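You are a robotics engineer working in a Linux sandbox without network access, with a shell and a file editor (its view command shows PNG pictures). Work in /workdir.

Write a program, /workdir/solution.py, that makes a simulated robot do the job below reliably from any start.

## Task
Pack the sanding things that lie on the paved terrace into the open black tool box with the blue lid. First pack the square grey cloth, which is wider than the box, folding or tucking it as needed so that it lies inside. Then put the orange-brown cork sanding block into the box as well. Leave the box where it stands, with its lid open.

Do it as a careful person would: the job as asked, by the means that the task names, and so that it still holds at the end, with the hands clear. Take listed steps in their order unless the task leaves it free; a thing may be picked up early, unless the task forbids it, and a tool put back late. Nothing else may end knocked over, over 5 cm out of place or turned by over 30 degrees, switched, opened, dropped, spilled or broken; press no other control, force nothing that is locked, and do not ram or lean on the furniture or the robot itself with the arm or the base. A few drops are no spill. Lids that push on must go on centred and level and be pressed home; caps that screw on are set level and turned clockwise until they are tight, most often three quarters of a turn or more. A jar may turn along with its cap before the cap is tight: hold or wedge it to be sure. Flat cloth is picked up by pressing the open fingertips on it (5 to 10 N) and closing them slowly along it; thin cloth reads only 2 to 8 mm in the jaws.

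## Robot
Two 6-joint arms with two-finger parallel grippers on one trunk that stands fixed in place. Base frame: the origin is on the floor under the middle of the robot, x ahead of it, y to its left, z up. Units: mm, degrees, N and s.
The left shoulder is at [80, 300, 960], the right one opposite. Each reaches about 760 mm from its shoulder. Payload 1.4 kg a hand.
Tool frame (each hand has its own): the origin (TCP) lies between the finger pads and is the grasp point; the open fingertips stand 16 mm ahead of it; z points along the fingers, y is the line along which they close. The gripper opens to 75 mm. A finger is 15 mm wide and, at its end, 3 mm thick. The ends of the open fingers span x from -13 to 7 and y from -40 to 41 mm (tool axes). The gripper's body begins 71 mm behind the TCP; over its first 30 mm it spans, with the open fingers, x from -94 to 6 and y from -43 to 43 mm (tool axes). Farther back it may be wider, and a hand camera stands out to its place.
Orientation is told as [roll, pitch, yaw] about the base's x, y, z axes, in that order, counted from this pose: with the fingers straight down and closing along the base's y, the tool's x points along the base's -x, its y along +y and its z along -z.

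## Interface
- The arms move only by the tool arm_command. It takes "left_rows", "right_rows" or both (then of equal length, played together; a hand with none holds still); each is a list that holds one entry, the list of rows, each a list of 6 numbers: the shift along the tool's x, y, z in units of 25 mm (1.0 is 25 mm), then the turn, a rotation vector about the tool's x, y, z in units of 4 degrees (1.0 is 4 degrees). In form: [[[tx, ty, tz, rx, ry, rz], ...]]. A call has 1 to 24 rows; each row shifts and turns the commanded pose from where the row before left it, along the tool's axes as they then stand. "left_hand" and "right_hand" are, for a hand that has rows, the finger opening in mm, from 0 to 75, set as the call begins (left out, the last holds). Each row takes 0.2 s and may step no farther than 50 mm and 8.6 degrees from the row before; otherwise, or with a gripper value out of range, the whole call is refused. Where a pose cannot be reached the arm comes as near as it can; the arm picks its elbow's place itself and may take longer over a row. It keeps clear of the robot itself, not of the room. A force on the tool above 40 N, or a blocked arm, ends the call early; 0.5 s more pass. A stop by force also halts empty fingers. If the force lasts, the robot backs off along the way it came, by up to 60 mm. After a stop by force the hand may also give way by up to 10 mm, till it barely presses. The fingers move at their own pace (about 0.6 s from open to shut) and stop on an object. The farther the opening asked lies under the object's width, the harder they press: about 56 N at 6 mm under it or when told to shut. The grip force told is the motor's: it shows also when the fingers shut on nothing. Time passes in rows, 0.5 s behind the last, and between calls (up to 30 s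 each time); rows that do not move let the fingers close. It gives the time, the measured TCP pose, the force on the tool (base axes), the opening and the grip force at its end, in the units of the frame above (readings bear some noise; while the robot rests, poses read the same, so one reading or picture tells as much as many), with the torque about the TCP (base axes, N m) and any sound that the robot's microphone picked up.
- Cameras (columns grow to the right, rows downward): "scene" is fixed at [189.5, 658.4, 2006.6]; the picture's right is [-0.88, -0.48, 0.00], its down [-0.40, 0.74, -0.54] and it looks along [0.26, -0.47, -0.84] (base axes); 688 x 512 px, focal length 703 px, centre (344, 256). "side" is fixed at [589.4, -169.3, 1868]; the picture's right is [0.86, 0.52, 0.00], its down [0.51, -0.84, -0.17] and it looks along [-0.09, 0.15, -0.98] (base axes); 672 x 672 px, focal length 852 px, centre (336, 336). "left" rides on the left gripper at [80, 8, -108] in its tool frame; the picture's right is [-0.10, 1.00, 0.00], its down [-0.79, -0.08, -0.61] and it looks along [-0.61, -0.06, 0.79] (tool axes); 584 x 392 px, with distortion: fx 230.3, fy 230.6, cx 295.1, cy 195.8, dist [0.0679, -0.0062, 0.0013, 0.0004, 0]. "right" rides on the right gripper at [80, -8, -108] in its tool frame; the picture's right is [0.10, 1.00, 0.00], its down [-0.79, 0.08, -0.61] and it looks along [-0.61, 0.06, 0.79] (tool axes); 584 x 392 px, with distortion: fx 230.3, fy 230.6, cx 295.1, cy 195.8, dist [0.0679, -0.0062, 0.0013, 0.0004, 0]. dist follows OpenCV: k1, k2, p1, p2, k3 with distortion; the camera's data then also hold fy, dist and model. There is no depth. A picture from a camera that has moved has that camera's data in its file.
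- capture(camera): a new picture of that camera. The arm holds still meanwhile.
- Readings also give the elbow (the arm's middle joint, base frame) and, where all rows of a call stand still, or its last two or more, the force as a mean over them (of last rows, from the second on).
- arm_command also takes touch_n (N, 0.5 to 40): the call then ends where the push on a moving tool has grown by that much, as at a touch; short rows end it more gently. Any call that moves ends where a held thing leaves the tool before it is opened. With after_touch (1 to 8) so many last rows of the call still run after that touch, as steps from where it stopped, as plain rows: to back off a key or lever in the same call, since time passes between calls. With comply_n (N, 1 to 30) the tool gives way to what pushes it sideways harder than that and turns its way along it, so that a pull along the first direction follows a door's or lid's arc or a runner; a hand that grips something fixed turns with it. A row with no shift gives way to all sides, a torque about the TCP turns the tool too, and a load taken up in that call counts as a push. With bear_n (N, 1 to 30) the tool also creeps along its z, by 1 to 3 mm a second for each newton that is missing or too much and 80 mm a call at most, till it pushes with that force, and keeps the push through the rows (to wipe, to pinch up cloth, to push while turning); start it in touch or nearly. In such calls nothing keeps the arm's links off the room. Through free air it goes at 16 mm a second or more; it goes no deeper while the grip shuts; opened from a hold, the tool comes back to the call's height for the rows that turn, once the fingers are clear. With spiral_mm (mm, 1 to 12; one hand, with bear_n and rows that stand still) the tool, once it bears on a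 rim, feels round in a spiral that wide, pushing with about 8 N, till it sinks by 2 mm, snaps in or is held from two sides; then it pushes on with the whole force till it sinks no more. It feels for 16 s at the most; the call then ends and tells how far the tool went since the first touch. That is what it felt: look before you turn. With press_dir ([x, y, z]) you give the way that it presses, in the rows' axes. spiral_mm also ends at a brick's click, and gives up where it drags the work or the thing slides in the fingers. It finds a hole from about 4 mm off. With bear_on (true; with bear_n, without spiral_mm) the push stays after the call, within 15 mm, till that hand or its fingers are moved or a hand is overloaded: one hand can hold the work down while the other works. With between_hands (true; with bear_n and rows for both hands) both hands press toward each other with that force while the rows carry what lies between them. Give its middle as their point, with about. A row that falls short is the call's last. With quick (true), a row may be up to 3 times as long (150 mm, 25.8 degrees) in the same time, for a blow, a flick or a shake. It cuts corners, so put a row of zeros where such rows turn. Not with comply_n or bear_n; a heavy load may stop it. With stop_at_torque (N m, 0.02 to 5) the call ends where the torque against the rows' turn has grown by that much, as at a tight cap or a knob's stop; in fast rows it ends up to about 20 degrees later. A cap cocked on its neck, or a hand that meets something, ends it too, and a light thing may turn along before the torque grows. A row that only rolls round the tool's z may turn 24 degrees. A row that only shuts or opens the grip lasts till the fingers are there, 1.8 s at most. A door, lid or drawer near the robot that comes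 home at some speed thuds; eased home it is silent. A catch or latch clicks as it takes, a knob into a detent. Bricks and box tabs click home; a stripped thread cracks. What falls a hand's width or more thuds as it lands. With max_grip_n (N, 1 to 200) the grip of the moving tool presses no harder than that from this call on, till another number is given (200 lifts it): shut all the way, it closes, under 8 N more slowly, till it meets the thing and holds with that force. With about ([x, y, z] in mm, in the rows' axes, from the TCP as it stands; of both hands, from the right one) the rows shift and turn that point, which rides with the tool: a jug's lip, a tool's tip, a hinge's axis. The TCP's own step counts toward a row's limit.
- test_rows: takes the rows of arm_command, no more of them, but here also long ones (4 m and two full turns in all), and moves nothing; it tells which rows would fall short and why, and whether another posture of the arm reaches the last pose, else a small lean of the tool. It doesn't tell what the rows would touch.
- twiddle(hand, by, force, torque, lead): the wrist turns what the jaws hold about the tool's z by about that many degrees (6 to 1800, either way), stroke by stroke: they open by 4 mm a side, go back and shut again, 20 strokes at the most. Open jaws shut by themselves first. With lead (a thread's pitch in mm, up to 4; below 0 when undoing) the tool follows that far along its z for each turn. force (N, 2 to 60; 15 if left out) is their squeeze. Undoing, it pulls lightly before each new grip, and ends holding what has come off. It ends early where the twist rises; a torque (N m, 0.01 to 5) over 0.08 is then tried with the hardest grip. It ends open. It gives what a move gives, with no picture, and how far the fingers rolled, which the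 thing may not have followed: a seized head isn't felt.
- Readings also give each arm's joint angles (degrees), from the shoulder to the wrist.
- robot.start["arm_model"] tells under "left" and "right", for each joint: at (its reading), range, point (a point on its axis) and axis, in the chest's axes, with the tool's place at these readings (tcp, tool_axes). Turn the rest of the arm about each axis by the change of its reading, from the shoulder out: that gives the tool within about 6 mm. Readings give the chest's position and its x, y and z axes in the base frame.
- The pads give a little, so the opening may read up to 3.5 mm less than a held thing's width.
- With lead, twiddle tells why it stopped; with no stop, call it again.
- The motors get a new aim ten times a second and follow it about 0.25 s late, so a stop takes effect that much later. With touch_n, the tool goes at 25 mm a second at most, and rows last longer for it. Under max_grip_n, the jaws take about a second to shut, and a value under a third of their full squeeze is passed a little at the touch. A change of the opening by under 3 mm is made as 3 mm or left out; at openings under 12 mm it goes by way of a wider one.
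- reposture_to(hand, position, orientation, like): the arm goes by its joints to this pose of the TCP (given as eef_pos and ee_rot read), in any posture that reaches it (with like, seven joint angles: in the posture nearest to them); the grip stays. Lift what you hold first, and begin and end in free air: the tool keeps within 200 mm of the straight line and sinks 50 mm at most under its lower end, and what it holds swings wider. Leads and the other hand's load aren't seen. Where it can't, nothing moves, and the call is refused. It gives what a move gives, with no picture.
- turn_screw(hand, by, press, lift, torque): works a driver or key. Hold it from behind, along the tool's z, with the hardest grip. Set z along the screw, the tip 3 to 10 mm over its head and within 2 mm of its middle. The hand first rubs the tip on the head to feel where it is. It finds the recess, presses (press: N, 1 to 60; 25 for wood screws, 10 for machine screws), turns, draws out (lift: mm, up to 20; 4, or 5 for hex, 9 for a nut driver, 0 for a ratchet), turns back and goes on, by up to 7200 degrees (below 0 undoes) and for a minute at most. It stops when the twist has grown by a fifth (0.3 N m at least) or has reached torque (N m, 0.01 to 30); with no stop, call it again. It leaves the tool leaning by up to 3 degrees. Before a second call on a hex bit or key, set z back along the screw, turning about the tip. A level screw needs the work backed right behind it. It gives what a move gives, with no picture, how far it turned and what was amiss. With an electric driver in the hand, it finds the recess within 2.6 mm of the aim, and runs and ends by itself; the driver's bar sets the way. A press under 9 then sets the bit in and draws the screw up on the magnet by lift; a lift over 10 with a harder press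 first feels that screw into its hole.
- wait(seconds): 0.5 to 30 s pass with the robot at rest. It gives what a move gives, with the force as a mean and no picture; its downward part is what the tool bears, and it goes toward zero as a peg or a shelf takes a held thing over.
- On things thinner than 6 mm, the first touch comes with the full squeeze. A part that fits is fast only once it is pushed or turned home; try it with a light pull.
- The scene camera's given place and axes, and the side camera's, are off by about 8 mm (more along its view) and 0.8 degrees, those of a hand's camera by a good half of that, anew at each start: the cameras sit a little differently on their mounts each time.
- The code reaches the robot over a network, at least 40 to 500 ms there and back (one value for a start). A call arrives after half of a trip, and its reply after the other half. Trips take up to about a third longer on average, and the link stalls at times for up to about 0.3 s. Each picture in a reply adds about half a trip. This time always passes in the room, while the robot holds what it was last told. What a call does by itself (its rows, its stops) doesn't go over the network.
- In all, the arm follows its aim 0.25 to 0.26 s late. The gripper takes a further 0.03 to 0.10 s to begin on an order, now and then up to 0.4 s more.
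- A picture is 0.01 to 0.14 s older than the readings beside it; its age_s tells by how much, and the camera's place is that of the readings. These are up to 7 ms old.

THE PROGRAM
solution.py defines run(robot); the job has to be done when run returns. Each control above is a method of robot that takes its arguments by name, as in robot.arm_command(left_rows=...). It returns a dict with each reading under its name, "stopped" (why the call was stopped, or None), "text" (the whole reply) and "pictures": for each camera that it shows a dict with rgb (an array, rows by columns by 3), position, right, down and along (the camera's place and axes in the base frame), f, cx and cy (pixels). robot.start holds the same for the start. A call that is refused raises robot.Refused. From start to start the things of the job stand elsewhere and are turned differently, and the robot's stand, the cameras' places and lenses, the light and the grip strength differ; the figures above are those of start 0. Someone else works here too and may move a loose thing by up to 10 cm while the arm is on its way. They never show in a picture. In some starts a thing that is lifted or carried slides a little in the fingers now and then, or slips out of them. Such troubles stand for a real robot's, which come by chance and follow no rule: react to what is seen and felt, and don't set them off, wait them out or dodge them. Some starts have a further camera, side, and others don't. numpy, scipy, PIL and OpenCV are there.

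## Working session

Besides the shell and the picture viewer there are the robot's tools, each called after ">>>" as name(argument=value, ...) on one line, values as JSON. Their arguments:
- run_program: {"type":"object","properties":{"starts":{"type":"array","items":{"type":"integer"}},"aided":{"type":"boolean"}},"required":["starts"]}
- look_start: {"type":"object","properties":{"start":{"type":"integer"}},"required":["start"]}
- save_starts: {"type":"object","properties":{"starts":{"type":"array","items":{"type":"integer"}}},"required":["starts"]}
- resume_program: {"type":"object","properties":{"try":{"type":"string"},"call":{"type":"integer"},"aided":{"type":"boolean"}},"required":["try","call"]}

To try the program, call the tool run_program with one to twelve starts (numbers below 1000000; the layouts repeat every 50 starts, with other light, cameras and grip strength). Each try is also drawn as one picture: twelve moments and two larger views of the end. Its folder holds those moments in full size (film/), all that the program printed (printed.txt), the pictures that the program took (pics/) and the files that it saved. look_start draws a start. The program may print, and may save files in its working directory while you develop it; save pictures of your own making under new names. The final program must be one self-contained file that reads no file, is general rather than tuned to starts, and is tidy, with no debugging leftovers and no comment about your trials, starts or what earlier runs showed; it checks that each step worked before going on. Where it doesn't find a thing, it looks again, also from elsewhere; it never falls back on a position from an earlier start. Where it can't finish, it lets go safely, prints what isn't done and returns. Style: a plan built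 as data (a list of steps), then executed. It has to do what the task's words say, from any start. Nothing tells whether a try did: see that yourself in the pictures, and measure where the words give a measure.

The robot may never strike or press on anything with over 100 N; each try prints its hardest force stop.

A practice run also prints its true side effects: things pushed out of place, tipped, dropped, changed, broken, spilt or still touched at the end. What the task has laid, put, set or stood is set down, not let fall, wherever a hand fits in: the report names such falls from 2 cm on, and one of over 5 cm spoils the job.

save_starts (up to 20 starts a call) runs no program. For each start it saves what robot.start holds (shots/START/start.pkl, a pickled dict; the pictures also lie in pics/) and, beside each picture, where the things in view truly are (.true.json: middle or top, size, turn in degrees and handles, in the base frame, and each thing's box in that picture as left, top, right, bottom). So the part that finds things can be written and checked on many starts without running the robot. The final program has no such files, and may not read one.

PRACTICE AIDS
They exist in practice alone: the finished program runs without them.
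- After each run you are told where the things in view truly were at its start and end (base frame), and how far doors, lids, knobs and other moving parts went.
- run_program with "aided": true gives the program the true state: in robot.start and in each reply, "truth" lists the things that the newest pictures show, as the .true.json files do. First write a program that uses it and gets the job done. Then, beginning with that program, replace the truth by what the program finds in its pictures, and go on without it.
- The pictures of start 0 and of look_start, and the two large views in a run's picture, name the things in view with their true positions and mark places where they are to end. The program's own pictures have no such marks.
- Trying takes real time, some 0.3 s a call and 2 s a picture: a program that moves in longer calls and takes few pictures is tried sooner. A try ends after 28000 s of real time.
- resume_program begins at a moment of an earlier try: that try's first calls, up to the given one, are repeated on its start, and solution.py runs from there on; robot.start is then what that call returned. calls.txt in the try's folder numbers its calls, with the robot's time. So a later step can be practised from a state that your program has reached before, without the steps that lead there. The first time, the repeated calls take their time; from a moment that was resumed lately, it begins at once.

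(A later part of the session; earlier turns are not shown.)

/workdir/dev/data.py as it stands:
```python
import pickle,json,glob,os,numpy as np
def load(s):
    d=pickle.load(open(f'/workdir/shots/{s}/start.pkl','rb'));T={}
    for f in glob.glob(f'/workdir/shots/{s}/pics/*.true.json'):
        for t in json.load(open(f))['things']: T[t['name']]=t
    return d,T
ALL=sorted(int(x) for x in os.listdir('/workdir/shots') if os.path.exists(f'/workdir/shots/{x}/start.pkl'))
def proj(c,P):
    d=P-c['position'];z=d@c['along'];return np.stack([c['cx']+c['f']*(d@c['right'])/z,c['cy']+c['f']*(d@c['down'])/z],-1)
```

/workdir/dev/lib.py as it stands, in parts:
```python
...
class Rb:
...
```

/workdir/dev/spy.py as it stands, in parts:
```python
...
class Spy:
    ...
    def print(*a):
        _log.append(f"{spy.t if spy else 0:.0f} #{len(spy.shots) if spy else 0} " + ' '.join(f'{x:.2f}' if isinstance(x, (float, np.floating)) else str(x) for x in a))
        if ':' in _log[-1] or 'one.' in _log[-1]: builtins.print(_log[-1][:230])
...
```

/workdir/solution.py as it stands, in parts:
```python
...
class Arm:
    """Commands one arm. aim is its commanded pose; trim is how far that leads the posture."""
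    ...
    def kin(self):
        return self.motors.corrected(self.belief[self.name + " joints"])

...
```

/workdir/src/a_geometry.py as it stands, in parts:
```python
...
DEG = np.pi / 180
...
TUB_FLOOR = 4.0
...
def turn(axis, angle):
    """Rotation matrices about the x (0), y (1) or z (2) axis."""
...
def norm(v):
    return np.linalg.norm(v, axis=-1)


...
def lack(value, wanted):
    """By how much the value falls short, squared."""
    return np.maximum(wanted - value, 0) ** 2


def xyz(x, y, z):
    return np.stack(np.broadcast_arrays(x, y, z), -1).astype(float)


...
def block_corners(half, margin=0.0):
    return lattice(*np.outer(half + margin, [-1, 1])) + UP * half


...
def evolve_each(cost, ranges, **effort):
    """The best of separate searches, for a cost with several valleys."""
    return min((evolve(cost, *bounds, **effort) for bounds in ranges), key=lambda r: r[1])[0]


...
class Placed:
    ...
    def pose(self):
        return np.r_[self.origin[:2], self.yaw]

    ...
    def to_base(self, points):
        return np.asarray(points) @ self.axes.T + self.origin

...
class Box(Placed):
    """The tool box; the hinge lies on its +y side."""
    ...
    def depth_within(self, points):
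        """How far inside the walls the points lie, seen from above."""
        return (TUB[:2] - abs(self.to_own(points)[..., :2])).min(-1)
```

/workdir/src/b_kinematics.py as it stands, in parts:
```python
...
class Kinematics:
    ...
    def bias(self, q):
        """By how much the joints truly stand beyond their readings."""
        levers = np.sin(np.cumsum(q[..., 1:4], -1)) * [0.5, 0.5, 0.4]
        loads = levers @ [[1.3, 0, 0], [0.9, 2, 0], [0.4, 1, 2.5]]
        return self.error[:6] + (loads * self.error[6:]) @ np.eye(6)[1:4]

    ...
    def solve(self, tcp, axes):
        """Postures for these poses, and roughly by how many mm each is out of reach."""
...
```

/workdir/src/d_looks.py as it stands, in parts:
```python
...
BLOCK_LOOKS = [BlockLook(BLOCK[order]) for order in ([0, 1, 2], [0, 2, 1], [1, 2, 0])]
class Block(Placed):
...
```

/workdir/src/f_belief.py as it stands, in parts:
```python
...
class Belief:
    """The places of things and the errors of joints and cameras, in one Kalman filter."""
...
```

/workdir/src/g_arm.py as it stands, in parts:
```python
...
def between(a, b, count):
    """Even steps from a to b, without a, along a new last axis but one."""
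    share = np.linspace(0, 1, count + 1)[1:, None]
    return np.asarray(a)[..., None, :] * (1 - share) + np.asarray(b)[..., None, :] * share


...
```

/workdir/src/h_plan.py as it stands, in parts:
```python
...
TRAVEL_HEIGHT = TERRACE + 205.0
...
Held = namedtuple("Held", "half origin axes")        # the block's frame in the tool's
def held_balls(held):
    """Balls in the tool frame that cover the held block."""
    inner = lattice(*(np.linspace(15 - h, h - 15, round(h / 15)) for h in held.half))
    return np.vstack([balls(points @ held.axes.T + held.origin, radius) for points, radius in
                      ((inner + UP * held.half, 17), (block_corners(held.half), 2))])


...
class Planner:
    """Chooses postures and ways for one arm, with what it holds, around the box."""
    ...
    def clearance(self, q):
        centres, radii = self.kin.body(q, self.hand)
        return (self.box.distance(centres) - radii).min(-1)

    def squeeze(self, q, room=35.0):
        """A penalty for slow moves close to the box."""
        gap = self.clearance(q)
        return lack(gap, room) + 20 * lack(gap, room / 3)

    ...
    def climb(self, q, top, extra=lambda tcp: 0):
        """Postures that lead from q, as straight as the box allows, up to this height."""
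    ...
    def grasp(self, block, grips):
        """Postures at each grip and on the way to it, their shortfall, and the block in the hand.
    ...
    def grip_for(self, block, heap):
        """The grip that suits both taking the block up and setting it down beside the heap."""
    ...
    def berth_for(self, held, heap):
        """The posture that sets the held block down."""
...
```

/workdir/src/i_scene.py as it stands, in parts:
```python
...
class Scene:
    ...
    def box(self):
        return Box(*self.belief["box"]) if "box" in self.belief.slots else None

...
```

```bash
cd /workdir; cat src/j_steps.py; cat dev/spy.py dev/lib.py dev/ed.py dev/t_plan.py
```

```text
# ---------------------------------------------------------------- the job

SEARCH_SPOTS = xyz([500, 600, 400], [400, 250, 600], TERRACE)


def square(middle, half):
    return middle + lattice([-half, 0, half], [-half, 0, half], [0])


class Packing:
    """The steps of the job. Each raises Trouble where it didn't work out."""

    def __init__(self, robot):
        self.scene = Scene(robot)
        self.arm = self.cloth = self.heap = self.block = self.grip = self.way = None

    def lift_hands(self):
        """Up and a little outward, which is away from whatever stands between the hands."""
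        for arm in self.scene.arms:
            (tcp, axes), facing = arm.pose(), turn(2, arm.posture()[0])
            tilted = facing @ turn(1, -np.arange(0, 30, 3) * DEG) @ facing.T @ axes
            q, short = arm.kin.solve(tcp + 75 * UP, tilted)
            arm.follow(q[np.argmin(short)] + [arm.side * 7 * DEG, 0, 0, 0, 0, 0], 0.5)

    def find_box(self):
        self.scene.overview()
        if not self.scene.box:
            raise Trouble("the tool box is not to be seen")

    def stow_hands(self):
        for arm in self.scene.arms:
            self.scene.stow(arm)

    def find_cloth(self):
        scene = self.scene
        views = scene.overview()
        for spot in [find_flat_cloth(views, scene.box)[0], *SEARCH_SPOTS]:
            self.arm = scene.take_turn(scene.arm_for(spot))
            views.append(scene.look_at(self.arm, square(spot, 150), 380))
            middle, score = find_flat_cloth(views, scene.box)
            print('cloth', spot, middle, score)  #DBG
            if score > 0.45:
                self.cloth = Cloth(middle, True)
                return
        raise Trouble("the cloth is not to be seen")

    def calibrate(self):
        self.scene.calibrate(self.arm)

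    def reach_for_cloth(self):
        scene, arm = self.scene, self.arm
        view = scene.look_at(arm, square(self.cloth.middle, 140), 330)
        middle, score = find_flat_cloth([view], scene.box)
        print('cloth', middle, score)  #DBG
        self.cloth = Cloth(middle, True)
        planner = scene.planner(arm)
        pinch = planner.pinch(middle)
        self.way = np.vstack([pinch[:-1], planner.climb(pinch[-1], TRAVEL_HEIGHT - 30)])
        scene.travel(arm, self.way[-1])
        arm.follow(self.way[:0:-1], 0.5)
        arm.settle(self.way[1], 4)
        arm.look()

    def pinch_cloth(self):
        arm = self.arm
        arm.follow(self.way[0], 0.15)
        down = (-UP @ arm.pose()[1]).tolist()
        for rows, opening in ((6, OPEN), (3, 55), (3, 35), (3, 15), (4, 0)):
            arm.hold(rows, opening, bear_n=7, press_dir=down)
            print('pinch', arm.pose()[0], arm.width(), arm.reading[arm.name + '_ft_force'])  #DBG
        arm.take_aim()

    def lift_cloth(self):
        arm = self.arm
        arm.follow(self.scene.planner(arm, opening=10).climb(self.way[1], CLUTTER_TOP + 235), 0.6, opening=0)
        arm.look()
        print('lifted', arm.width())  #DBG
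        if arm.width() < 1:
            raise Trouble("the cloth is not in the hand")

    def lower_cloth(self):
        scene, arm = self.scene, self.arm
        scene.overview()
        end = np.sign(scene.box.axes[:, 0] @ [0.3, arm.side, 0])
        self.way = scene.planner(arm, opening=30).cloth_delivery(end, 215)
        scene.travel(arm, self.way[-1], 0.6, opening=10, hanging=hanging_cloth(215))
        scene.overview()
        arm.settle(self.way[-1], 4)
        arm.follow(self.way[::-1], 0.3)

    def release_cloth(self):
        self.heap = self.arm.pose()[0]
        self.arm.hold(4, 35)
        self.arm.follow(self.way, 0.4)
        self.arm.hold(1, OPEN)

    def check_cloth(self):
        scene = self.scene
        scene.look_at(self.arm, scene.box.to_base(RIM), 330, like=self.way[-1], likeness=0.3)

    def find_block(self):
        scene = self.scene
        self.stow_hands()
        seen = [find_block(view, scene.box) for view in scene.overview()]
        for spot in [block.origin for block in seen if block] + list(SEARCH_SPOTS * [1, -1, 1]):
            self.arm = scene.take_turn(scene.arm_for(spot))
            self.block = find_block(scene.look_at(self.arm, square(spot, 90), 330), scene.box)
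            if self.block:
                return
        raise Trouble("the sanding block is not to be seen")

    def measure_block(self, view):
        scene, arm = self.scene, self.arm
        block = find_block(view, scene.box)
        if not block:
            raise Trouble("the sanding block is no longer where it was")
        scene.belief.assume("block", block.pose(), [20, 20, 0.2])
        ok = scene.belief.absorb(lambda: behind_box(arm.view(), scene.box).seen_by(
            block.at(scene.belief["block"])), block.look, ARM_PLAY)
        before, self.block = self.block, block.at(scene.belief["block"])
        self.block = self.block.at(self.block.pose() + [0, 0, np.pi * round((before.yaw - self.block.yaw) / np.pi)])
        print('block', ok, self.block.pose() / [1, 1, DEG], scene.belief.last / [1, 1, 1, DEG, DEG, DEG])  #DBG
        return self.block.shift_from(before)

    def reach_for_block(self):
        scene, arm = self.scene, self.arm
        self.measure_block(scene.look_at(arm, square(self.block.origin, 70), 260))
        planner = scene.planner(arm)
        self.grip, self.drop = planner.block_transfer(self.block, self.heap)
        print('plan', planner.dbg[0] * 10, planner.dbg[1], planner.clearance(self.drop))  #DBG
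        self.way = planner.climb(planner.grasp(self.block, self.grip)[0][2, 0], TRAVEL_HEIGHT)
        scene.travel(arm, self.way[-1])
        arm.follow(self.way[::-1], 0.5)
        if self.measure_block(arm.look()) > 20:
            raise Trouble("the sanding block has been moved")

    def grip_block(self):
        scene, arm = self.scene, self.arm
        for _ in range(2):
            line = scene.planner(arm).grasp(self.block, self.grip)[0][:, 0]
            arm.follow(line[1], 0.3)
            arm.settle(line[1])
            self.measure_block(arm.look())
            print('  tcp', self.block.to_own(arm.pose()[0]))  #DBG
        arm.follow(line[0], 0.2)
        arm.settle(line[0], 3)
        print('  tcp', self.block.to_own(arm.pose()[0]), arm.pose()[0] - arm.kin.pose(line[0])[0])  #DBG
        arm.hold(4, 2 * self.block.half[1] - 12)
        print('  grip', arm.width())  #DBG
        arm.follow(self.way, 0.5)
        arm.look()

    def lower_block(self):
        scene, arm = self.scene, self.arm
        scene.overview()
        self.way = scene.planner(arm).climb(self.drop, TRAVEL_HEIGHT)
        scene.travel(arm, self.way[-1], 0.6)
        arm.settle(self.way[-1], 3)
        arm.follow(self.way[::-1], 0.25)
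        arm.settle(self.way[0], 3)
        print('  down', arm.pose()[0] - arm.kin.pose(self.way[0])[0], arm.reading[arm.name + '_ft_force'])  #DBG
        arm.hold(3, OPEN)
        arm.follow(self.way, 0.3)
        arm.look()


Step = namedtuple("Step", "what action again")

PLAN = [
    Step("lift the hands", Packing.lift_hands, None),
    Step("find the tool box", Packing.find_box, None),
    Step("clear the cameras' view", Packing.stow_hands, None),
    Step("find the cloth", Packing.find_cloth, None),
    Step("calibrate the arm", Packing.calibrate, None),
    Step("reach for the cloth", Packing.reach_for_cloth, None),
    Step("pinch the cloth", Packing.pinch_cloth, None),
    Step("lift the cloth", Packing.lift_cloth, None),
    Step("lower the cloth", Packing.lower_cloth, None),
    Step("release the cloth", Packing.release_cloth, None),
    Step("check the cloth", Packing.check_cloth, None),
    Step("find the block", Packing.find_block, None),
    Step("calibrate the arm", Packing.calibrate, None),
    Step("reach for the block", Packing.reach_for_block, None),
    Step("grip the block", Packing.grip_block, None),
    Step("lower the block", Packing.lower_block, None),
    Step("take the hands away", Packing.stow_hands, None),
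]


def run(robot):
    job = Packing(robot)
    robot.job = job  #DBG
    for step in PLAN:
        try:
            robot.step = step.what  #DBG
            step.action(job)
        except Trouble as trouble:
            print(step.what + ':', trouble)
            return


import pickle, builtins, traceback, zlib
np.set_printoptions(precision=1, suppress=True, linewidth=200)
_run, _log = run, []
class Spy:
    step = ''
    def __init__(s, r):
        s.r, s.Refused, s.start, s.shots, s.t, s.truth = r, r.Refused, dict(r.start), [], 0, {}
        if NOSIDE: s.start['pictures'] = {k: v for k, v in s.start['pictures'].items() if k != 'side'}
        s.note(s.start)
    def note(s, out):
        for t in out.get('truth') or []:
            if t['name'] in ('rag', 'tool box', 'sanding block'):
                v = np.r_[t['centre'], t.get('yaw') or 0]; old = s.truth.get(t['name'])
                if old is None or abs(v - old).max() > 1.5:
                    s.truth[t['name']] = v; print('      TRUE', t['name'], v, t.get('top_z', ''))
    def __getattr__(s, name):
        def call(**k):
            out = getattr(s.r, name)(**k); s.t = out.get('time', s.t); s.note(out)
            if name == 'capture' and 'job' in s.__dict__:
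                sc = s.job.scene; p = dict(out['pictures'][k['camera']]); p.pop('rgb')
                s.shots.append((k['camera'], s.step, p, copy.deepcopy(sc.belief.__dict__), [{a: b for a, b in A.reading.items() if a != 'pictures'} for A in sc.arms], dict(s.truth)))
            return out
        return call
_play, _moves = Arm.play, []
def play(self, poses, *a, **k):
    qs = np.array([self.motors.solve(*p)[0] for p in [self.aim] + poses]); q0 = self.posture()
    _play(self, poses, *a, **k)
    if 'bear_n' not in k: _moves.append((self.name, self.robot.step, qs, q0, self.posture()))
Arm.play = play
def run(robot):
    global print
    spy = None
    def print(*a):
        _log.append(f"{spy.t if spy else 0:.0f} #{len(spy.shots) if spy else 0} " + ' '.join(f'{x:.2f}' if isinstance(x, (float, np.floating)) else str(x) for x in a))
        if ':' in _log[-1] or 'one.' in _log[-1]: builtins.print(_log[-1][:230])
    spy = Spy(robot)
    try: _run(spy)
    except Exception: builtins.print(traceback.format_exc()[-900:])
    print('end'); pickle.dump(_moves, open('moves.pkl', 'wb'))
    open('log.txt', 'w').write('\n'.join(_log) + '\n')
    pickle.dump(({k: v for k, v in spy.start.items()}, spy.shots), open('shots.pkl', 'wb'))
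import sys,time,glob;sys.path.insert(0,'/workdir/dev')
from data import *
from mont import mont
for f in sorted(glob.glob('/workdir/src/*.py')): exec(compile(open(f).read(),f,'exec'))
np.set_printoptions(precision=1,suppress=True,linewidth=200)
def joints(d,hand,K): return K.solve(np.array(d[hand+'_eef_pos']),Rotation.from_euler('xyz',d[hand+'_ee_rot'],degrees=True).as_matrix()@FINGERS_DOWN)[0]
def fixedview(d,cam):
    v=View(d['pictures'][cam])
    for hand in ('left','right'):
        K=Kinematics(d['arm_model'][hand],np.array(d['chest position']))
        c,r=K.body(joints(d,hand,K),hand_balls(75));v.blank_balls(c,r+20)
    return v
wrap=lambda a,p=360:(a+p/2)%p-p/2
def drawbox(v,box,im=None,col=(255,0,0)):
    im=v.rgb.astype(np.uint8).copy() if im is None else im
    for sh in (LID_SHAPE,TUB_SHAPE):
        p,_=sh.outline(box.to_own(v.eye))
        for u in v.project(box.to_base(p)): cv2.circle(im,tuple(int(round(x)) for x in u),1,col,-1)
    return im
def pic(path):
    d=json.load(open(path[:-4]+'.json'));d['rgb']=cv2.imread(path)[...,::-1].copy();return d
class Rb:
    def capture(s,camera): return {'pictures':{camera:s.pic}}
_runs={}
def shots(run):
    if run not in _runs:
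        _runs[run]=pickle.load(open(f'/workdir/runs/{run}/shots.pkl','rb'))+([f for f in sorted(glob.glob(f'/workdir/runs/{run}/pics/*.png')) if '/000_' not in f],)
    return _runs[run]
def shot(run,n):
    """scene and view as the program had them at picture #n (1-based)"""
    global print
    start,S,files=shots(run);cam,step,p,bel,rds,truth=S[n-1];assert cam in files[n-1].split('/')[-1]
    import builtins;print=lambda *a:None
    r=Rb();r.start=start;sc=Scene(r);sc.belief.__dict__.update(copy.deepcopy(bel));r.pic=dict(p,rgb=cv2.imread(files[n-1])[...,::-1].copy())
    for A,rd in zip(sc.arms,rds): A.reading=rd
    sc.arm=([A for A in sc.arms if A.name==cam]+[None])[0];sc.truth=truth;sc.step=step
    if sc.arm: v=sc.arm.look()
    else:
        v=View(r.pic)
        for A in sc.arms:
            c,rr=A.kin.body(A.posture(),A.balls());v.blank_balls(c,rr+20)
        v=v.moved(sc.belief[cam])
    print=builtins.print
    return sc,v
def dots(im,px,col):
    for u in px: cv2.circle(im,tuple(int(round(x)) for x in u),1,col,-1)
def show(v):
    im=v.rgb.astype(np.uint8).copy();im[grow(v.free,1)&~v.free]=(0,255,255);return im
def sub(f,a,b):
    import glob
    f=glob.glob(f'/workdir/src/{f}_*.py')[0] if len(f)==1 else f
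    s=open(f).read();assert s.count(a)==1,(f,a,s.count(a));open(f,'w').write(s.replace(a,b))
def cut(f,a,b,new):
    import glob
    f=glob.glob(f'/workdir/src/{f}_*.py')[0]
    s=open(f).read();i=s.index(a);j=s.index(b,i+1) if b else len(s);open(f,'w').write(s[:i]+new+s[j:])
from lib import *
I=lambda v:np.round(v).astype(int)
for s in [int(a) for a in sys.argv[1:]] or ALL:
    d,T=load(s);b=T['tool box'];box=Box(*b['centre'][:2],b['yaw']*DEG);r=Rb();r.start=d;Bf=Belief();R=Arm(r,'right',Bf)
    k=T['sanding block'];blk=Block(*k['centre'][:2],k['yaw']*DEG,800,BLOCK_LOOKS[0]);heap=box.origin+[0,100,0];fine=lambda p:between(p[:-1],p[1:],10);t=time.time()
    P=Planner(R,box);g=P.grip_for(blk,heap);pk,sh,H=P.grasp(blk,g);H=Held(H.half,H.origin[0],H.axes[0]);Q=Planner(R,box,66,held_balls(H));q=Q.berth_for(H,heap);path=Q.climb(q,TRAVEL_HEIGHT)
    print(s,f"grip {I(g[0,1:]/[1/55,1,DEG,DEG])} at {I(Q.dbg)} pick {P.clearance(pk).min():.0f} place {Q.clearance(q):.0f} {I(Q.clearance(fine(path)).min(1))} sh {I(sh[:,0])} q {I(q/DEG)} t {time.time()-t:.1f}",flush=True)
```

```bash
cd /workdir; sed -i 's/(loads \* self.error\[6:\])/(loads * self.error[6:9])/' src/b_kinematics.py; cp -r src src_bak1; cd dev; export OMP_NUM_THREADS=1; (python t_plan.py $(seq 0 24) > /tmp/p1.txt 2>&1 &  python t_plan.py $(seq 25 45) 47 48 49 > /tmp/p2.txt 2>&1; wait); cat /tmp/p1.txt /tmp/p2.txt
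```

```text
0 grip [0 8 1 1] at [ 57  27   2 270  24   0] pick 24 place 33 [33 34 35 50] sh [ 0  0 54] q [  23   72   25   58   -8 -111] t 3.0
1 grip [ 0  7 -5  0] at [48  4  2 91 -5  0] pick 96 place 34 [34 35 48 60] sh [0 0 0] q [35 71 25 76  1 55] t 2.8
2 grip [ 14  14 -34  11] at [-160   -4    2  187  -28    0] pick 24 place -4 [-20  72  84] sh [0 0 0] q [-1 55 60 30 28 -9] t 2.8
3 grip [ 0  7 -1  0] at [ 52   3   2 289   5   0] pick 25 place 33 [33 35 47 56] sh [0 0 0] q [37 62 43 69 -1 72] t 2.7
4 grip [-3  7  4  0] at [ 56  10   2 275   9   0] pick 33 place 34 [34 34 43 50] sh [ 0  0 35] q [  20   72   25   72    2 -104] t 2.4
5 grip [ -6   7 -34 -10] at [ 98  13   2 279   4   0] pick 23 place 32 [32 33 31 36] sh [ 0  0 26] q [  28   54   59   75  -33 -113] t 2.6
6 grip [0 7 2 0] at [ 51   0   2 278   4   0] pick 26 place 32 [31 33 47 52] sh [0 0 0] q [  31   68   33   73    0 -113] t 2.7
7 grip [  4  14 -43   7] at [-109    4    2   86    0  -14] pick 24 place 3 [ 3 13 31] sh [0 0 0] q [ 0 60 51 62 56 83] t 2.7
8 grip [  8  10 -23   9] at [-117  -20    2   85    0  -14] pick 14 place 11 [13 30 38] sh [0 0 0] q [18 70 25 68 33 63] t 2.8
9 grip [-11  10 -29   3] at [-112  -34    3   85   -7   -8] pick 66 place 10 [10 23 36] sh [0 0 0] q [15 71 25 62 32 66] t 2.8
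10 grip [ -2   7 -19   0] at [ 67  20   2 103 -17   0] pick 86 place 33 [33 34 34 48] sh [ 0  0 14] q [  28   71   25   72  -23 -106] t 2.9
11 grip [ 11  14 -45 -10] at [-113   17    2   93    0  -14] pick 13 place 1 [ 1 15 28] sh [ 0  0 15] q [ 3 53 65 60 59 89] t 2.6
12 grip [ 0  7 -2  0] at [ 50  -2   2 267   0   0] pick 32 place 35 [34 36 48 64] sh [0 0 0] q [41 62 43 72  1 46] t 2.6
13 grip [-11  10 -25  -3] at [-111  -22    2   88   -3  -11] pick 116 place 11 [11 22 34 40] sh [0 0 0] q [15 49 66 49 33 70] t 2.5
14 grip [ 0  7 -6  0] at [58  3  2 89 -4  0] pick 65 place 33 [33 36 45 50] sh [0 0 0] q [  22   59   48   70   -7 -113] t 2.5
15 grip [ 11  14 -44   8] at [-117   -9    3  103   -2  -11] pick -24 place 5 [ 6 15 28] sh [0 0 0] q [19 56 57 55 54 80] t 2.4
16 grip [ 0  7 -4  0] at [ 48  -1   2 263   1   0] pick 76 place 34 [34 36 48 62] sh [0 0 0] q [38 71 25 79  2 45] t 2.5
17 grip [ 3  7 13 -2] at [ 44  13   2  93 -13   0] pick 24 place 33 [33 34 38 46] sh [ 0  0 44] q [  27   73   25   64    7 -113] t 2.5
18 grip [ 14   8 -34 -10] at [ 98  19   2 106 -11   0] pick 13 place 30 [30 32 31 40] sh [0 0 0] q [  26   70   27   78  -35 -102] t 2.5
19 grip [0 7 0 0] at [ 57   2   2 260   0   0] pick 95 place 35 [33 38 38 52] sh [0 0 0] q [36 70 28 81  0 44] t 2.6
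20 grip [ 0  7 -3 -4] at [ 54  23   2  96 -20   0] pick 24 place 33 [33 33 34 47] sh [ 0  0 44] q [  30   71   25   65  -10 -113] t 2.8
21 grip [-1  7  9  0] at [ 48   5   2 269   6   0] pick 91 place 34 [33 34 42 54] sh [0 0 0] q [  22   72   25   73    6 -113] t 2.9
22 grip [0 7 7 0] at [ 50  12   2  95 -11   0] pick 49 place 34 [34 34 42 50] sh [ 0  0 32] q [  16   72   25   70    5 -101] t 2.7
23 grip [  3   7 -25  -2] at [90 -3  2 91  0 -1] pick 22 place 25 [26 35 32 36] sh [0 0 0] q [  23   55   55   78  -22 -113] t 2.7
24 grip [ 6 14 -3 11] at [-151   40    2    8   31    0] pick 19 place -5 [-17  76  83] sh [0 0 0] q [ 8 71 25 79 31 -2] t 2.6
25 grip [-1  7  1 -6] at [ 54  13   2  88 -11   0] pick 23 place 33 [34 35 42 49] sh [ 0  0 43] q [  16   71   25   72   -2 -107] t 3.0
26 grip [ -1   7 -22   0] at [-18 -18   2 177   8   0] pick 69 place 31 [31 35 42 45] sh [0 0 0] q [ 21  71  25  65 -16 -21] t 3.0
27 grip [  0   7 -24  -1] at [ 29  17   2 239  15   0] pick 23 place 30 [30 31 35 51] sh [0 0 0] q [32 71 27 54 -1 31] t 3.0
28 grip [0 7 8 0] at [ 49   6   2 270   6   0] pick 102 place 34 [34 34 42 53] sh [0 0 0] q [  23   72   25   73    5 -113] t 2.6
29 grip [ -9  10 -28   3] at [-111  -14    4   92   -2  -10] pick 21 place 10 [10 27 40] sh [0 0 0] q [15 45 73 48 36 74] t 2.4
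30 grip [ 26  12 -25  11] at [-122  -14    2   87    0  -14] pick 8 place 9 [11 26 32] sh [0 0 0] q [16 52 58 53 37 65] t 2.6
31 grip [-7  8 21  0] at [-48 -13   2 269   0   9] pick 39 place 13 [13 20 26 31] sh [0 0 0] q [  20   59   57   51   28 -113] t 2.8
32 grip [  3   7 -10   9] at [ 62  18   2 273  15   0] pick 13 place 33 [33 34 37 47] sh [ 0  0 24] q [  26   70   25   74  -14 -113] t 2.8
33 grip [ 12  10 -27   3] at [-112  -26    3  263    7    8] pick 31 place 11 [11 23 34 43] sh [0 0 0] q [16 71 25 62 29 64] t 2.9
34 grip [ 4  7 19  0] at [-45  13   2  86   0  -3] pick 27 place 24 [25 29 31 48] sh [ 0  0 24] q [  18   50   73   47   20 -113] t 2.9
35 grip [-1  8 18  0] at [-50  -3   2 268   4   2] pick 125 place 17 [17 24 33 48] sh [0 0 0] q [  15   46   79   44   18 -108] t 2.8
36 grip [  3   7 -34 -10] at [ 15  13   2 245   5   0] pick 16 place 30 [30 31 34 46] sh [0 0 0] q [28 63 42 42 16 34] t 2.7
37 grip [ 13  10 -34  -4] at [-113  -12   10  268    2    2] pick 23 place 11 [11 28 40] sh [0 0 0] q [12 44 75 48 34 74] t 2.6
38 grip [-1  7 -3  0] at [ 56   3   2 270   5   0] pick 24 place 33 [33 36 49 54] sh [ 0  0 17] q [  20   71   25   79   -4 -110] t 2.6
39 grip [0 7 3 0] at [50  0  2 91 -4  0] pick 56 place 31 [31 32 47 52] sh [0 0 9] q [  24   69   31   74    1 -113] t 2.5
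40 grip [-1  7 -2  0] at [ 61   9   2 277   9   0] pick 24 place 34 [34 35 46 53] sh [0 0 0] q [  20   71   25   75   -4 -103] t 2.5
41 grip [  2   7 -11   0] at [ 68  17   2  94 -15   0] pick 112 place 33 [33 35 36 49] sh [ 0  0 26] q [  27   71   25   73  -15 -113] t 2.5
42 grip [-17   9 -22  -2] at [-115  -25    9   73   -5    0] pick 41 place 19 [19 29 35 44] sh [0 0 0] q [19 70 25 67 15 53] t 2.5
43 grip [ 0  7 -1  0] at [ 50   4   2 281   6   0] pick 142 place 33 [33 36 47 52] sh [ 0  0 19] q [  26   65   36   72   -3 -105] t 2.5
44 grip [ 1  7 15  0] at [ 45  27   2  93 -24   0] pick 65 place 33 [33 33 34 50] sh [0 0 0] q [  24   74   25   52    6 -109] t 2.7
45 grip [  0   7 -27   0] at [-10 -16   2  -3  -6   0] pick 35 place 31 [31 34 43 52] sh [0 0 0] q [ 29  71  25  61 -19 -27] t 2.8
47 grip [ -3  12 -31  -4] at [-110  -13    2   89    0  -13] pick 40 place 8 [ 8 21 35] sh [0 0 0] q [12 60 48 59 42 72] t 2.8
48 grip [  1   7 -12   0] at [ 51   2   2 277   4   0] pick 42 place 33 [32 36 42 47] sh [ 0  0 19] q [  29   60   46   74  -12 -113] t 2.8
49 grip [6 8 4 1] at [-105  -22    2  267    7   -1] pick 27 place 25 [25 32 35 42] sh [0 0 0] q [37 48 69 59 -8 50] t 2.7
```

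```bash
cd /workdir; ls runs; ls runs/* | head -40; cat dev/mont.py dev/t.py dev/data.py
```

```text
004_start4
005_start17
006_start12
006_start28
006_start47
007_start0
007_start13
008_start1
008_start17
008_start2
008_start24
008_start26
008_start29
008_start3
008_start42
008_start5
008_start8
runs/004_start4:
calls.txt
film
film.png
pics
printed.txt
solution.py

runs/005_start17:
calls.txt
film
film.png
hand.pkl
pics
printed.txt
solution.py

runs/006_start12:
calls.txt
film
film.png
pics
printed.txt
solution.py
views.pkl

runs/006_start28:
calls.txt
film
film.png
pics
printed.txt
solution.py
views.pkl

runs/006_start47:
calls.txt
film
film.png
pics
import sys
from PIL import Image, ImageDraw
def mont(files,out,cols=3,w=584,h=None,labels=None):
    ims=[Image.open(f).convert('RGB') if isinstance(f,str) else Image.fromarray(f) for f in files]
    h=h or int(w*.72)
    W=Image.new('RGB',(w*cols,h*((len(ims)+cols-1)//cols)))
    for i,im in enumerate(ims):
        k=min(w/im.width,h/im.height); im=im.resize((int(im.width*k),int(im.height*k)),Image.LANCZOS)
        t=labels[i] if labels else (files[i].split('/')[-1] if isinstance(files[i],str) else '')
        ImageDraw.Draw(im).text((3,3),str(t),fill=(255,0,0)); W.paste(im,(i%cols*w,i//cols*h))
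    W.save(out,quality=90)
if __name__=='__main__': mont(sys.argv[4:],sys.argv[1],int(sys.argv[2]),int(sys.argv[3]))
from lib import *
ims=[]
for a in sys.argv[1:]:
  r,s,ns=a.split(':')
  for n in map(int,ns.split(',')):
    sc,v=shot(f'{int(r):03d}_start{s}',n);im=drawbox(v,sc.box,show(v));b=find_block(v,sc.box)
    if b: w=v.seen_by(b);dots(im,w.project(b.look.shape.outline(w.eye)[0]),(0,255,0));print(n,b.half,b.pose(),round(b.look.match(w),2))
    cv2.putText(im,f'{s}#{n}',(5,20),0,.7,(255,0,0),2);ims.append(im)
mont(ims,'../pics/a.jpg',3,480,322)
import pickle,json,glob,os,numpy as np
def load(s):
    d=pickle.load(open(f'/workdir/shots/{s}/start.pkl','rb'));T={}
    for f in glob.glob(f'/workdir/shots/{s}/pics/*.true.json'):
        for t in json.load(open(f))['things']: T[t['name']]=t
    return d,T
ALL=sorted(int(x) for x in os.listdir('/workdir/shots') if os.path.exists(f'/workdir/shots/{x}/start.pkl'))
def proj(c,P):
    d=P-c['position'];z=d@c['along'];return np.stack([c['cx']+c['f']*(d@c['right'])/z,c['cy']+c['f']*(d@c['down'])/z],-1)
```

```bash
cd /workdir/dev; cat > t_stand.py <<'E'
from lib import *
import lib
I=lambda v:np.round(v).astype(int)
def rate_berths(self, held, heap, berths):
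        x, y, gap, yaw, roll, pitch = berths.T
        lying = turn(2, yaw) @ turn(0, roll) @ turn(1, pitch)
        corners = block_corners(held.half) @ np.swapaxes(lying, 1, 2)
        mid=corners.mean(1)
        place = self.box.to_base(xyz(x, y, TUB_FLOOR + gap - corners[..., 2].min(1)))-mid*[1,1,0]
        axes = lying @ np.swapaxes(held.axes, -1, -2)
        q, short = self.kin.solve(place - (axes @ held.origin[..., None])[..., 0], axes)
        fall = gap + np.ptp(corners[..., 2], axis=1) / 2 - held.half[abs(lying[:,2]).argmax(1)]
        return q, (300 * short ** 2 + self.squeeze(q) + fall ** 2 + 100 * lack(14, fall)
                   + 3 * lack(self.box.depth_within(place[:, None] + corners).min(1), 32)
                   + 0.08 * lack(norm((place - heap)[:, :2]), 150))
Planner.rate_berths=rate_berths
lib.BERTH_RANGES=[([-160, -60, 2, yaw - 0.9, -0.05, p-0.15], [160, 60, 4, yaw + 0.9, 0.05, p+0.15]) for yaw in np.arange(4) * np.pi / 2 for p in (-np.pi/2,np.pi/2)]
for s in [int(a) for a in sys.argv[1:]] or ALL:
    d,T=load(s);b=T['tool box'];box=Box(*b['centre'][:2],b['yaw']*DEG);r=Rb();r.start=d;Bf=Belief();R=Arm(r,'right',Bf)
    k=T['sanding block'];blk=Block(*k['centre'][:2],k['yaw']*DEG,800,BLOCK_LOOKS[0]);heap=box.origin+[0,100,0];fine=lambda p:between(p[:-1],p[1:],10);t=time.time()
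    P=Planner(R,box);g=P.grip_for(blk,heap);pk,sh,H=P.grasp(blk,g);H=Held(H.half,H.origin[0],H.axes[0]);Q=Planner(R,box,66,held_balls(H));q=Q.berth_for(H,heap);path=Q.climb(q,TRAVEL_HEIGHT+50)
    print(s,I(box.pose()/[1,1,DEG]),I(blk.pose()/[1,1,DEG]),f"grip {I(g[0,1:]/[1/55,1,DEG,DEG])} at {I(Q.dbg)} pick {P.clearance(pk).min():.0f} place {Q.clearance(q):.0f} {I(Q.clearance(fine(path)).min(1))} sh {I(sh[:,0])} q {I(q/DEG)} t {time.time()-t:.1f}",flush=True)
E
export OMP_NUM_THREADS=1; python t_stand.py 2 7 11 15 24 8 9 13 30 47
```

```text
2 [622 -54  97] [ 507 -351 -116] grip [24  8 10 -1] at [-128   -4    4   63   -1  -90] pick 22 place -4 [-5 12 27 31] sh [0 0 0] q [ -3  50  86 -24  64  23] t 5.7
7 [588 -75  86] [ 495 -345   14] grip [-24   9  -7  10] at [-148  -42    3   67    1  -83] pick 11 place -5 [-18  82  82  86 107] sh [0 0 0] q [-11  62  90 -62  78   1] t 5.3
11 [541 -38  93] [ 451 -423 -100] grip [30  8  8 -1] at [-91  31   4  94   3 -81] pick 118 place 9 [ 9 29 38] sh [0 0 0] q [ 2 53 63 70 73 95] t 4.9
15 [485  80 103] [ 488 -241  -52] grip [27  9 12  1] at [-90 -22   4 102  -3 -81] pick 68 place 10 [11 26 34 38] sh [ 0  0 29] q [17 57 54 51 68 76] t 5.1
24 [542  29 100] [ 595 -263  -60] grip [-30  11   2   7] at [139  37   2  10   0 -98] pick 15 place -5 [-24  13  29  33  33] sh [ 0  0 39] q [ 61  70  87 -78 -51   7] t 5.4
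8 [571  44  85] [ 549 -260  -51] grip [18  6  4  7] at [-23  -7   4 101  -3 -81] pick 63 place 14 [15 18 19 25] sh [ 0  0 48] q [17 76 26 50 76 65] t 5.5
9 [593  35  85] [ 573 -358  -53] grip [-8 10 -2  6] at [-151  -19    2   66    0  -88] pick 117 place -5 [-18  82  83  91] sh [ 0  0 42] q [  2  57 100 -69  64   0] t 5.4
13 [527  10  88] [ 537 -375   76] grip [-27   9  14   0] at [-92   5   4 267   3  81] pick 141 place 11 [13 33 35 47] sh [0 0 0] q [10 38 90 20 64 60] t 5.5
30 [537  19  87] [ 567 -280  -56] grip [23  7  1  8] at [-25 -15   4  98  -3 -81] pick 50 place 11 [11 15 19 30] sh [ 0  0 38] q [14 56 66 22 78 57] t 5.1
47 [558  14  89] [ 490 -305  -11] grip [29  7  2  1] at [-91 -32   4  89  -2 -81] pick 64 place 6 [ 6 29 32] sh [ 0  0 44] q [ 7 55 66 18 77 53] t 5.4
```

```bash
cd /workdir/dev; rm -f ../pics/a.jpg; ls ../shots/2/pics; python mont.py ../pics/a.jpg 3 520 $(for s in 2 7 11 15 24 30; do ls ../shots/$s/pics/*side.png 2>/dev/null || ls ../shots/$s/pics/*scene.png; done)
```

```text
000_left.json
000_left.png
000_left.true.json
000_right.json
000_right.png
000_right.true.json
000_scene.json
000_scene.png
000_scene.true.json
000_side.json
000_side.png
000_side.true.json
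```

View /workdir/pics/a.jpg

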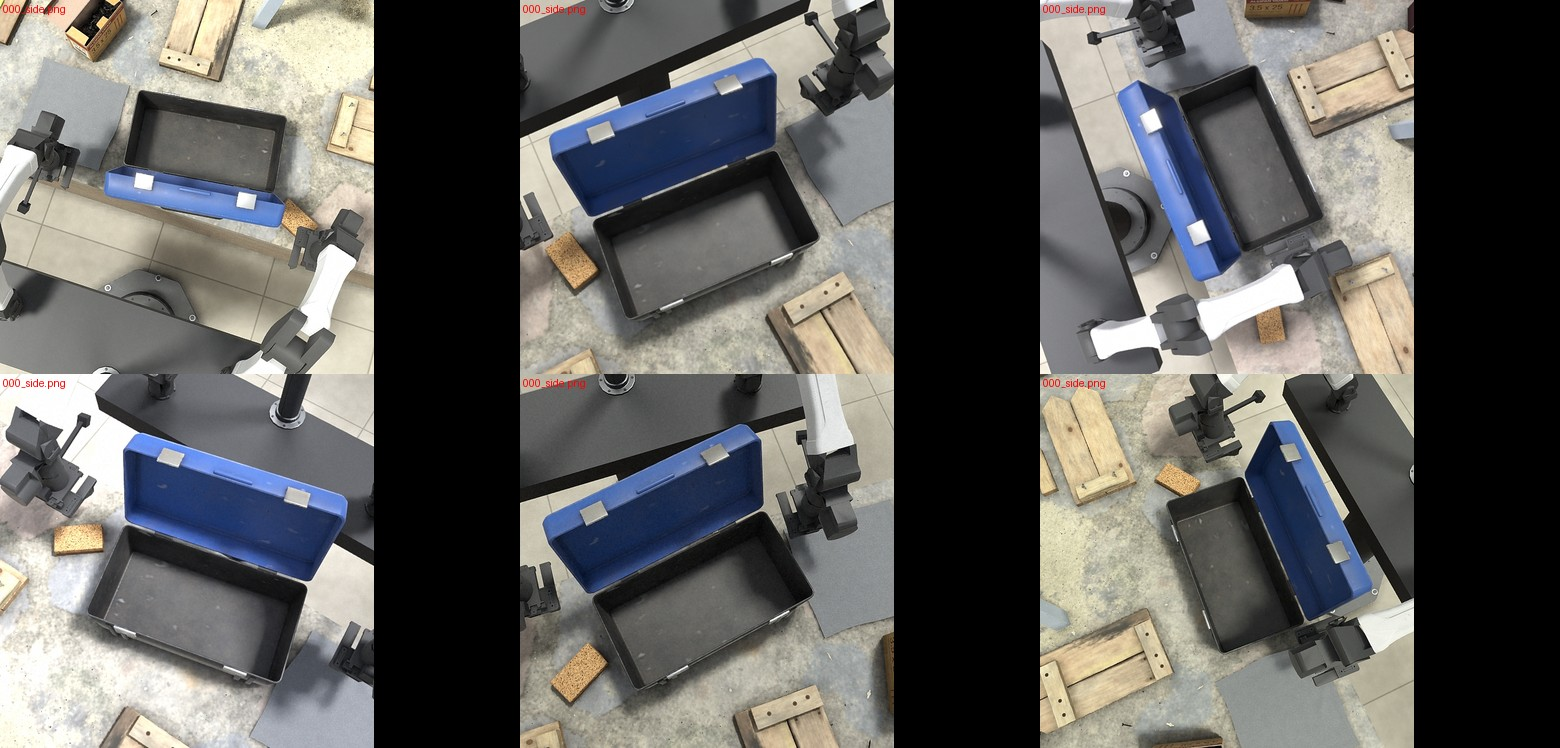

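```bash
cd /workdir/dev; cat > t_par.py <<'E'
from lib import *
import lib
I=lambda v:np.round(v).astype(int)
def berth(self, held, berths):
        x, y, gap, yaw, roll, pitch = berths.T
        lying = turn(2, yaw) @ turn(0, roll) @ turn(1, pitch)
        corners = block_corners(held.half) @ np.swapaxes(lying, 1, 2)
        place = self.box.to_base(xyz(x, y, TUB_FLOOR + gap - corners[..., 2].min(1)))
        axes = lying @ np.swapaxes(held.axes, -1, -2)
        q, short = self.kin.solve(place - (axes @ held.origin[..., None])[..., 0], axes)
        fall = gap + np.ptp(corners[..., 2], axis=1) / 2 - held.half[2]
        return q,short,fall,np.minimum(self.clearance(q),self.box.depth_within(place[:, None] + corners).min(1)-8)
for s in [int(a) for a in sys.argv[1:]] or ALL:
    d,T=load(s);b=T['tool box'];box=Box(*b['centre'][:2],b['yaw']*DEG);r=Rb();r.start=d;Bf=Belief();R=Arm(r,'right',Bf);L=Arm(r,'left',Bf)
    k=T['sanding block'];blk=Block(*k['centre'][:2],k['yaw']*DEG,800,BLOCK_LOOKS[0])
    P=Planner(R,box)
    for A,F in ((R,18),(R,32),(R,45),(R,60),(R,75),(L,15)):
      Q=Planner(A,box,66)
      def parts(v):
        line,sh,H=P.grasp(blk,v[:,:5]);q,short,fall,cl=berth(Q,H,v[:,5:]);return P.clearance(line[:2]).min(0),sh[0]+short,fall,cl,q
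      def cost(v):
        pc,short,fall,cl,q=parts(v);return -np.minimum(cl,pc+3)+2*short+2*np.maximum(fall-F,0)
      ranges=[([way,-.55,6,-.85,-.2,-160,-60,2,yaw-.9,-.9,-.9],[way,.55,14,.6,.2,160,60,F,yaw+.9,.9,.9]) for way in (0,np.pi) for yaw in np.arange(4)*np.pi/2]
      v=evolve_each(cost,ranges,first=1500,size=90,rounds=160)[None];pc,short,fall,cl,q=parts(v)
      print(s,A.name,F,I(pc),I(cl),I(short),I(v[0,1:]/[1/55,1,DEG,DEG,1,1,1,DEG,DEG,DEG]),I(q[0]/DEG),flush=True)
E
export OMP_NUM_THREADS=1; (python t_par.py 2 7 11 >/tmp/p1.txt & python t_par.py 15 24 47 > /tmp/p2.txt; wait); cat /tmp/p1.txt /tmp/p2.txt
```

```text
2 right 18 [16] [-3] [0] [  30   14  -19   11 -145   39    2  196  -38    0] [-4 72 25 73 42 10]
2 right 32 [15] [-2] [0] [  30   14  -19   11 -144   37    8  203  -49    9] [-8 74 25 73 54 14]
2 right 45 [24] [-1] [0] [  30   14  -24   11 -124   29    2   95  -12  -51] [ -1  65  30  75  29 -83]
2 right 60 [21] [3] [0] [  30   14  -22   11 -127   22   18   89  -11  -52] [ -2  63  32  73  29 -89]
2 right 75 [6] [9] [0] [ -30   14  -42  -11 -114    3   37  257    8   43] [ -3  50  78 -15  78  33]
2 left 15 [71] [15] [0] [ 30  14 -49 -11  93 -26   2  98  -9  -8] [-17  70  26  55 -32 -60]
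7 right 18 [2] [5] [0] [  29   14  -43   -2 -126    4    2   86    0  -18] [-1 60 51 62 60 83]
7 right 32 [18] [9] [0] [  30   14  -31   11 -100    1    2   86    0  -37] [-1 60 49 63 68 83]
7 right 45 [10] [13] [0] [  30   14  -19   11 -111   -2   12   86    0  -43] [-2 62 39 74 62 85]
7 right 60 [17] [20] [0] [  30   14  -26   11 -106   24   27   86    0  -42] [-2 51 58 64 68 85]
7 right 75 [21] [24] [0] [  27   14  -37   11 -106   23   45   85   -1  -36] [-3 51 59 64 73 85]
7 left 15 [23] [9] [0] [ 21  14 -38  11 123  20   2 266   1 -14] [-17  71  25  65 -50 -69]
11 right 18 [38] [4] [0] [  30   14  -47  -11 -123   18    2   93    0  -18] [ 3 53 66 61 64 90]
11 right 32 [48] [8] [0] [ 30  14 -35 -11 -98  20   2  93   0 -37] [ 2 53 65 63 72 92]
11 right 45 [115] [14] [0] [  30   14    3  -11 -120   27    8   93    0  -52] [ 4 47 61 70 49 88]
11 right 60 [50] [21] [0] [ -30   14   -6  -11 -113   26   22  272    0   52] [ 2 47 62 70 58 90]
11 right 75 [57] [27] [0] [ -30   14  -16   11 -107   24   37  271    1   52] [ 1 46 63 70 67 92]
11 left 15 [99] [16] [0] [ -5  14 -24 -11 115 -22   2  93  -1  14] [-17  56  51  56 -35 -65]
15 right 18 [8] [7] [0] [  29   14  -41   11 -123   -3    2  103    0  -18] [19 57 55 58 58 79]
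15 right 32 [8] [11] [0] [  30   14  -27   11 -102  -10    2  103   -1  -36] [18 57 52 58 63 78]
15 right 45 [33] [17] [0] [  30   14  -12   11 -104   18    9  103    0  -48] [18 49 61 60 59 80]
15 right 60 [44] [24] [0] [  30   14   -6   11 -110    6   22  102   -1  -51] [18 50 56 63 56 79]
15 right 75 [25] [28] [0] [  30   14   -8  -11 -107   10   37  103   -1  -52] [17 50 53 67 59 82]
15 left 15 [24] [27] [0] [-30  14  11  11  58   9   2  88  -2  13] [-11  35  93  46 -23 100]
24 right 18 [6] [-3] [0] [ -30   14  -12   11 -146   32    2   17   38    0] [ 6 56 57 60 40  6]
24 right 32 [22] [-2] [0] [   4   13   -1   10 -151   29    2   26   51  -19] [ 2 72 30 75 54 13]
24 right 45 [12] [10] [0] [  30   14  -13   11 -107   26    7   99   -1  -50] [10 57 48 72 63 89]
24 right 60 [20] [17] [0] [  30   14  -10   11 -114   22   21   94   -3  -52] [ 9 49 59 59 61 80]
24 right 75 [18] [21] [0] [  30   14  -10   11 -113   20   33  100   -9  -52] [ 9 49 56 66 62 92]
24 left 15 [11] [14] [0] [-30  14 -12   0  99  -9   3 281   0 -13] [-13  46  71  51 -22 -63]
47 right 18 [37] [12] [0] [  20   14  -31  -11 -119  -17    2   89    0  -18] [12 60 45 59 48 71]
47 right 32 [40] [18] [0] [  30   14  -19  -11 -106  -18    2   89    1  -36] [11 61 42 61 54 71]
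47 right 45 [42] [24] [0] [  30   14   -9  -11 -100   -1    9   89    0  -48] [11 51 57 53 55 69]
47 right 60 [41] [30] [0] [ 30  14 -13 -11 -96 -16  23  87  -2 -49] [10 51 57 48 59 66]
47 right 75 [75] [36] [0] [ 30  14 -11  11 -98  -6  37  89   0 -52] [ 9 51 53 55 61 69]
47 left 15 [38] [7] [0] [ 26  14 -44 -11 125  -3   2 269   0 -14] [ -7  58  53  58 -57 -79]
```

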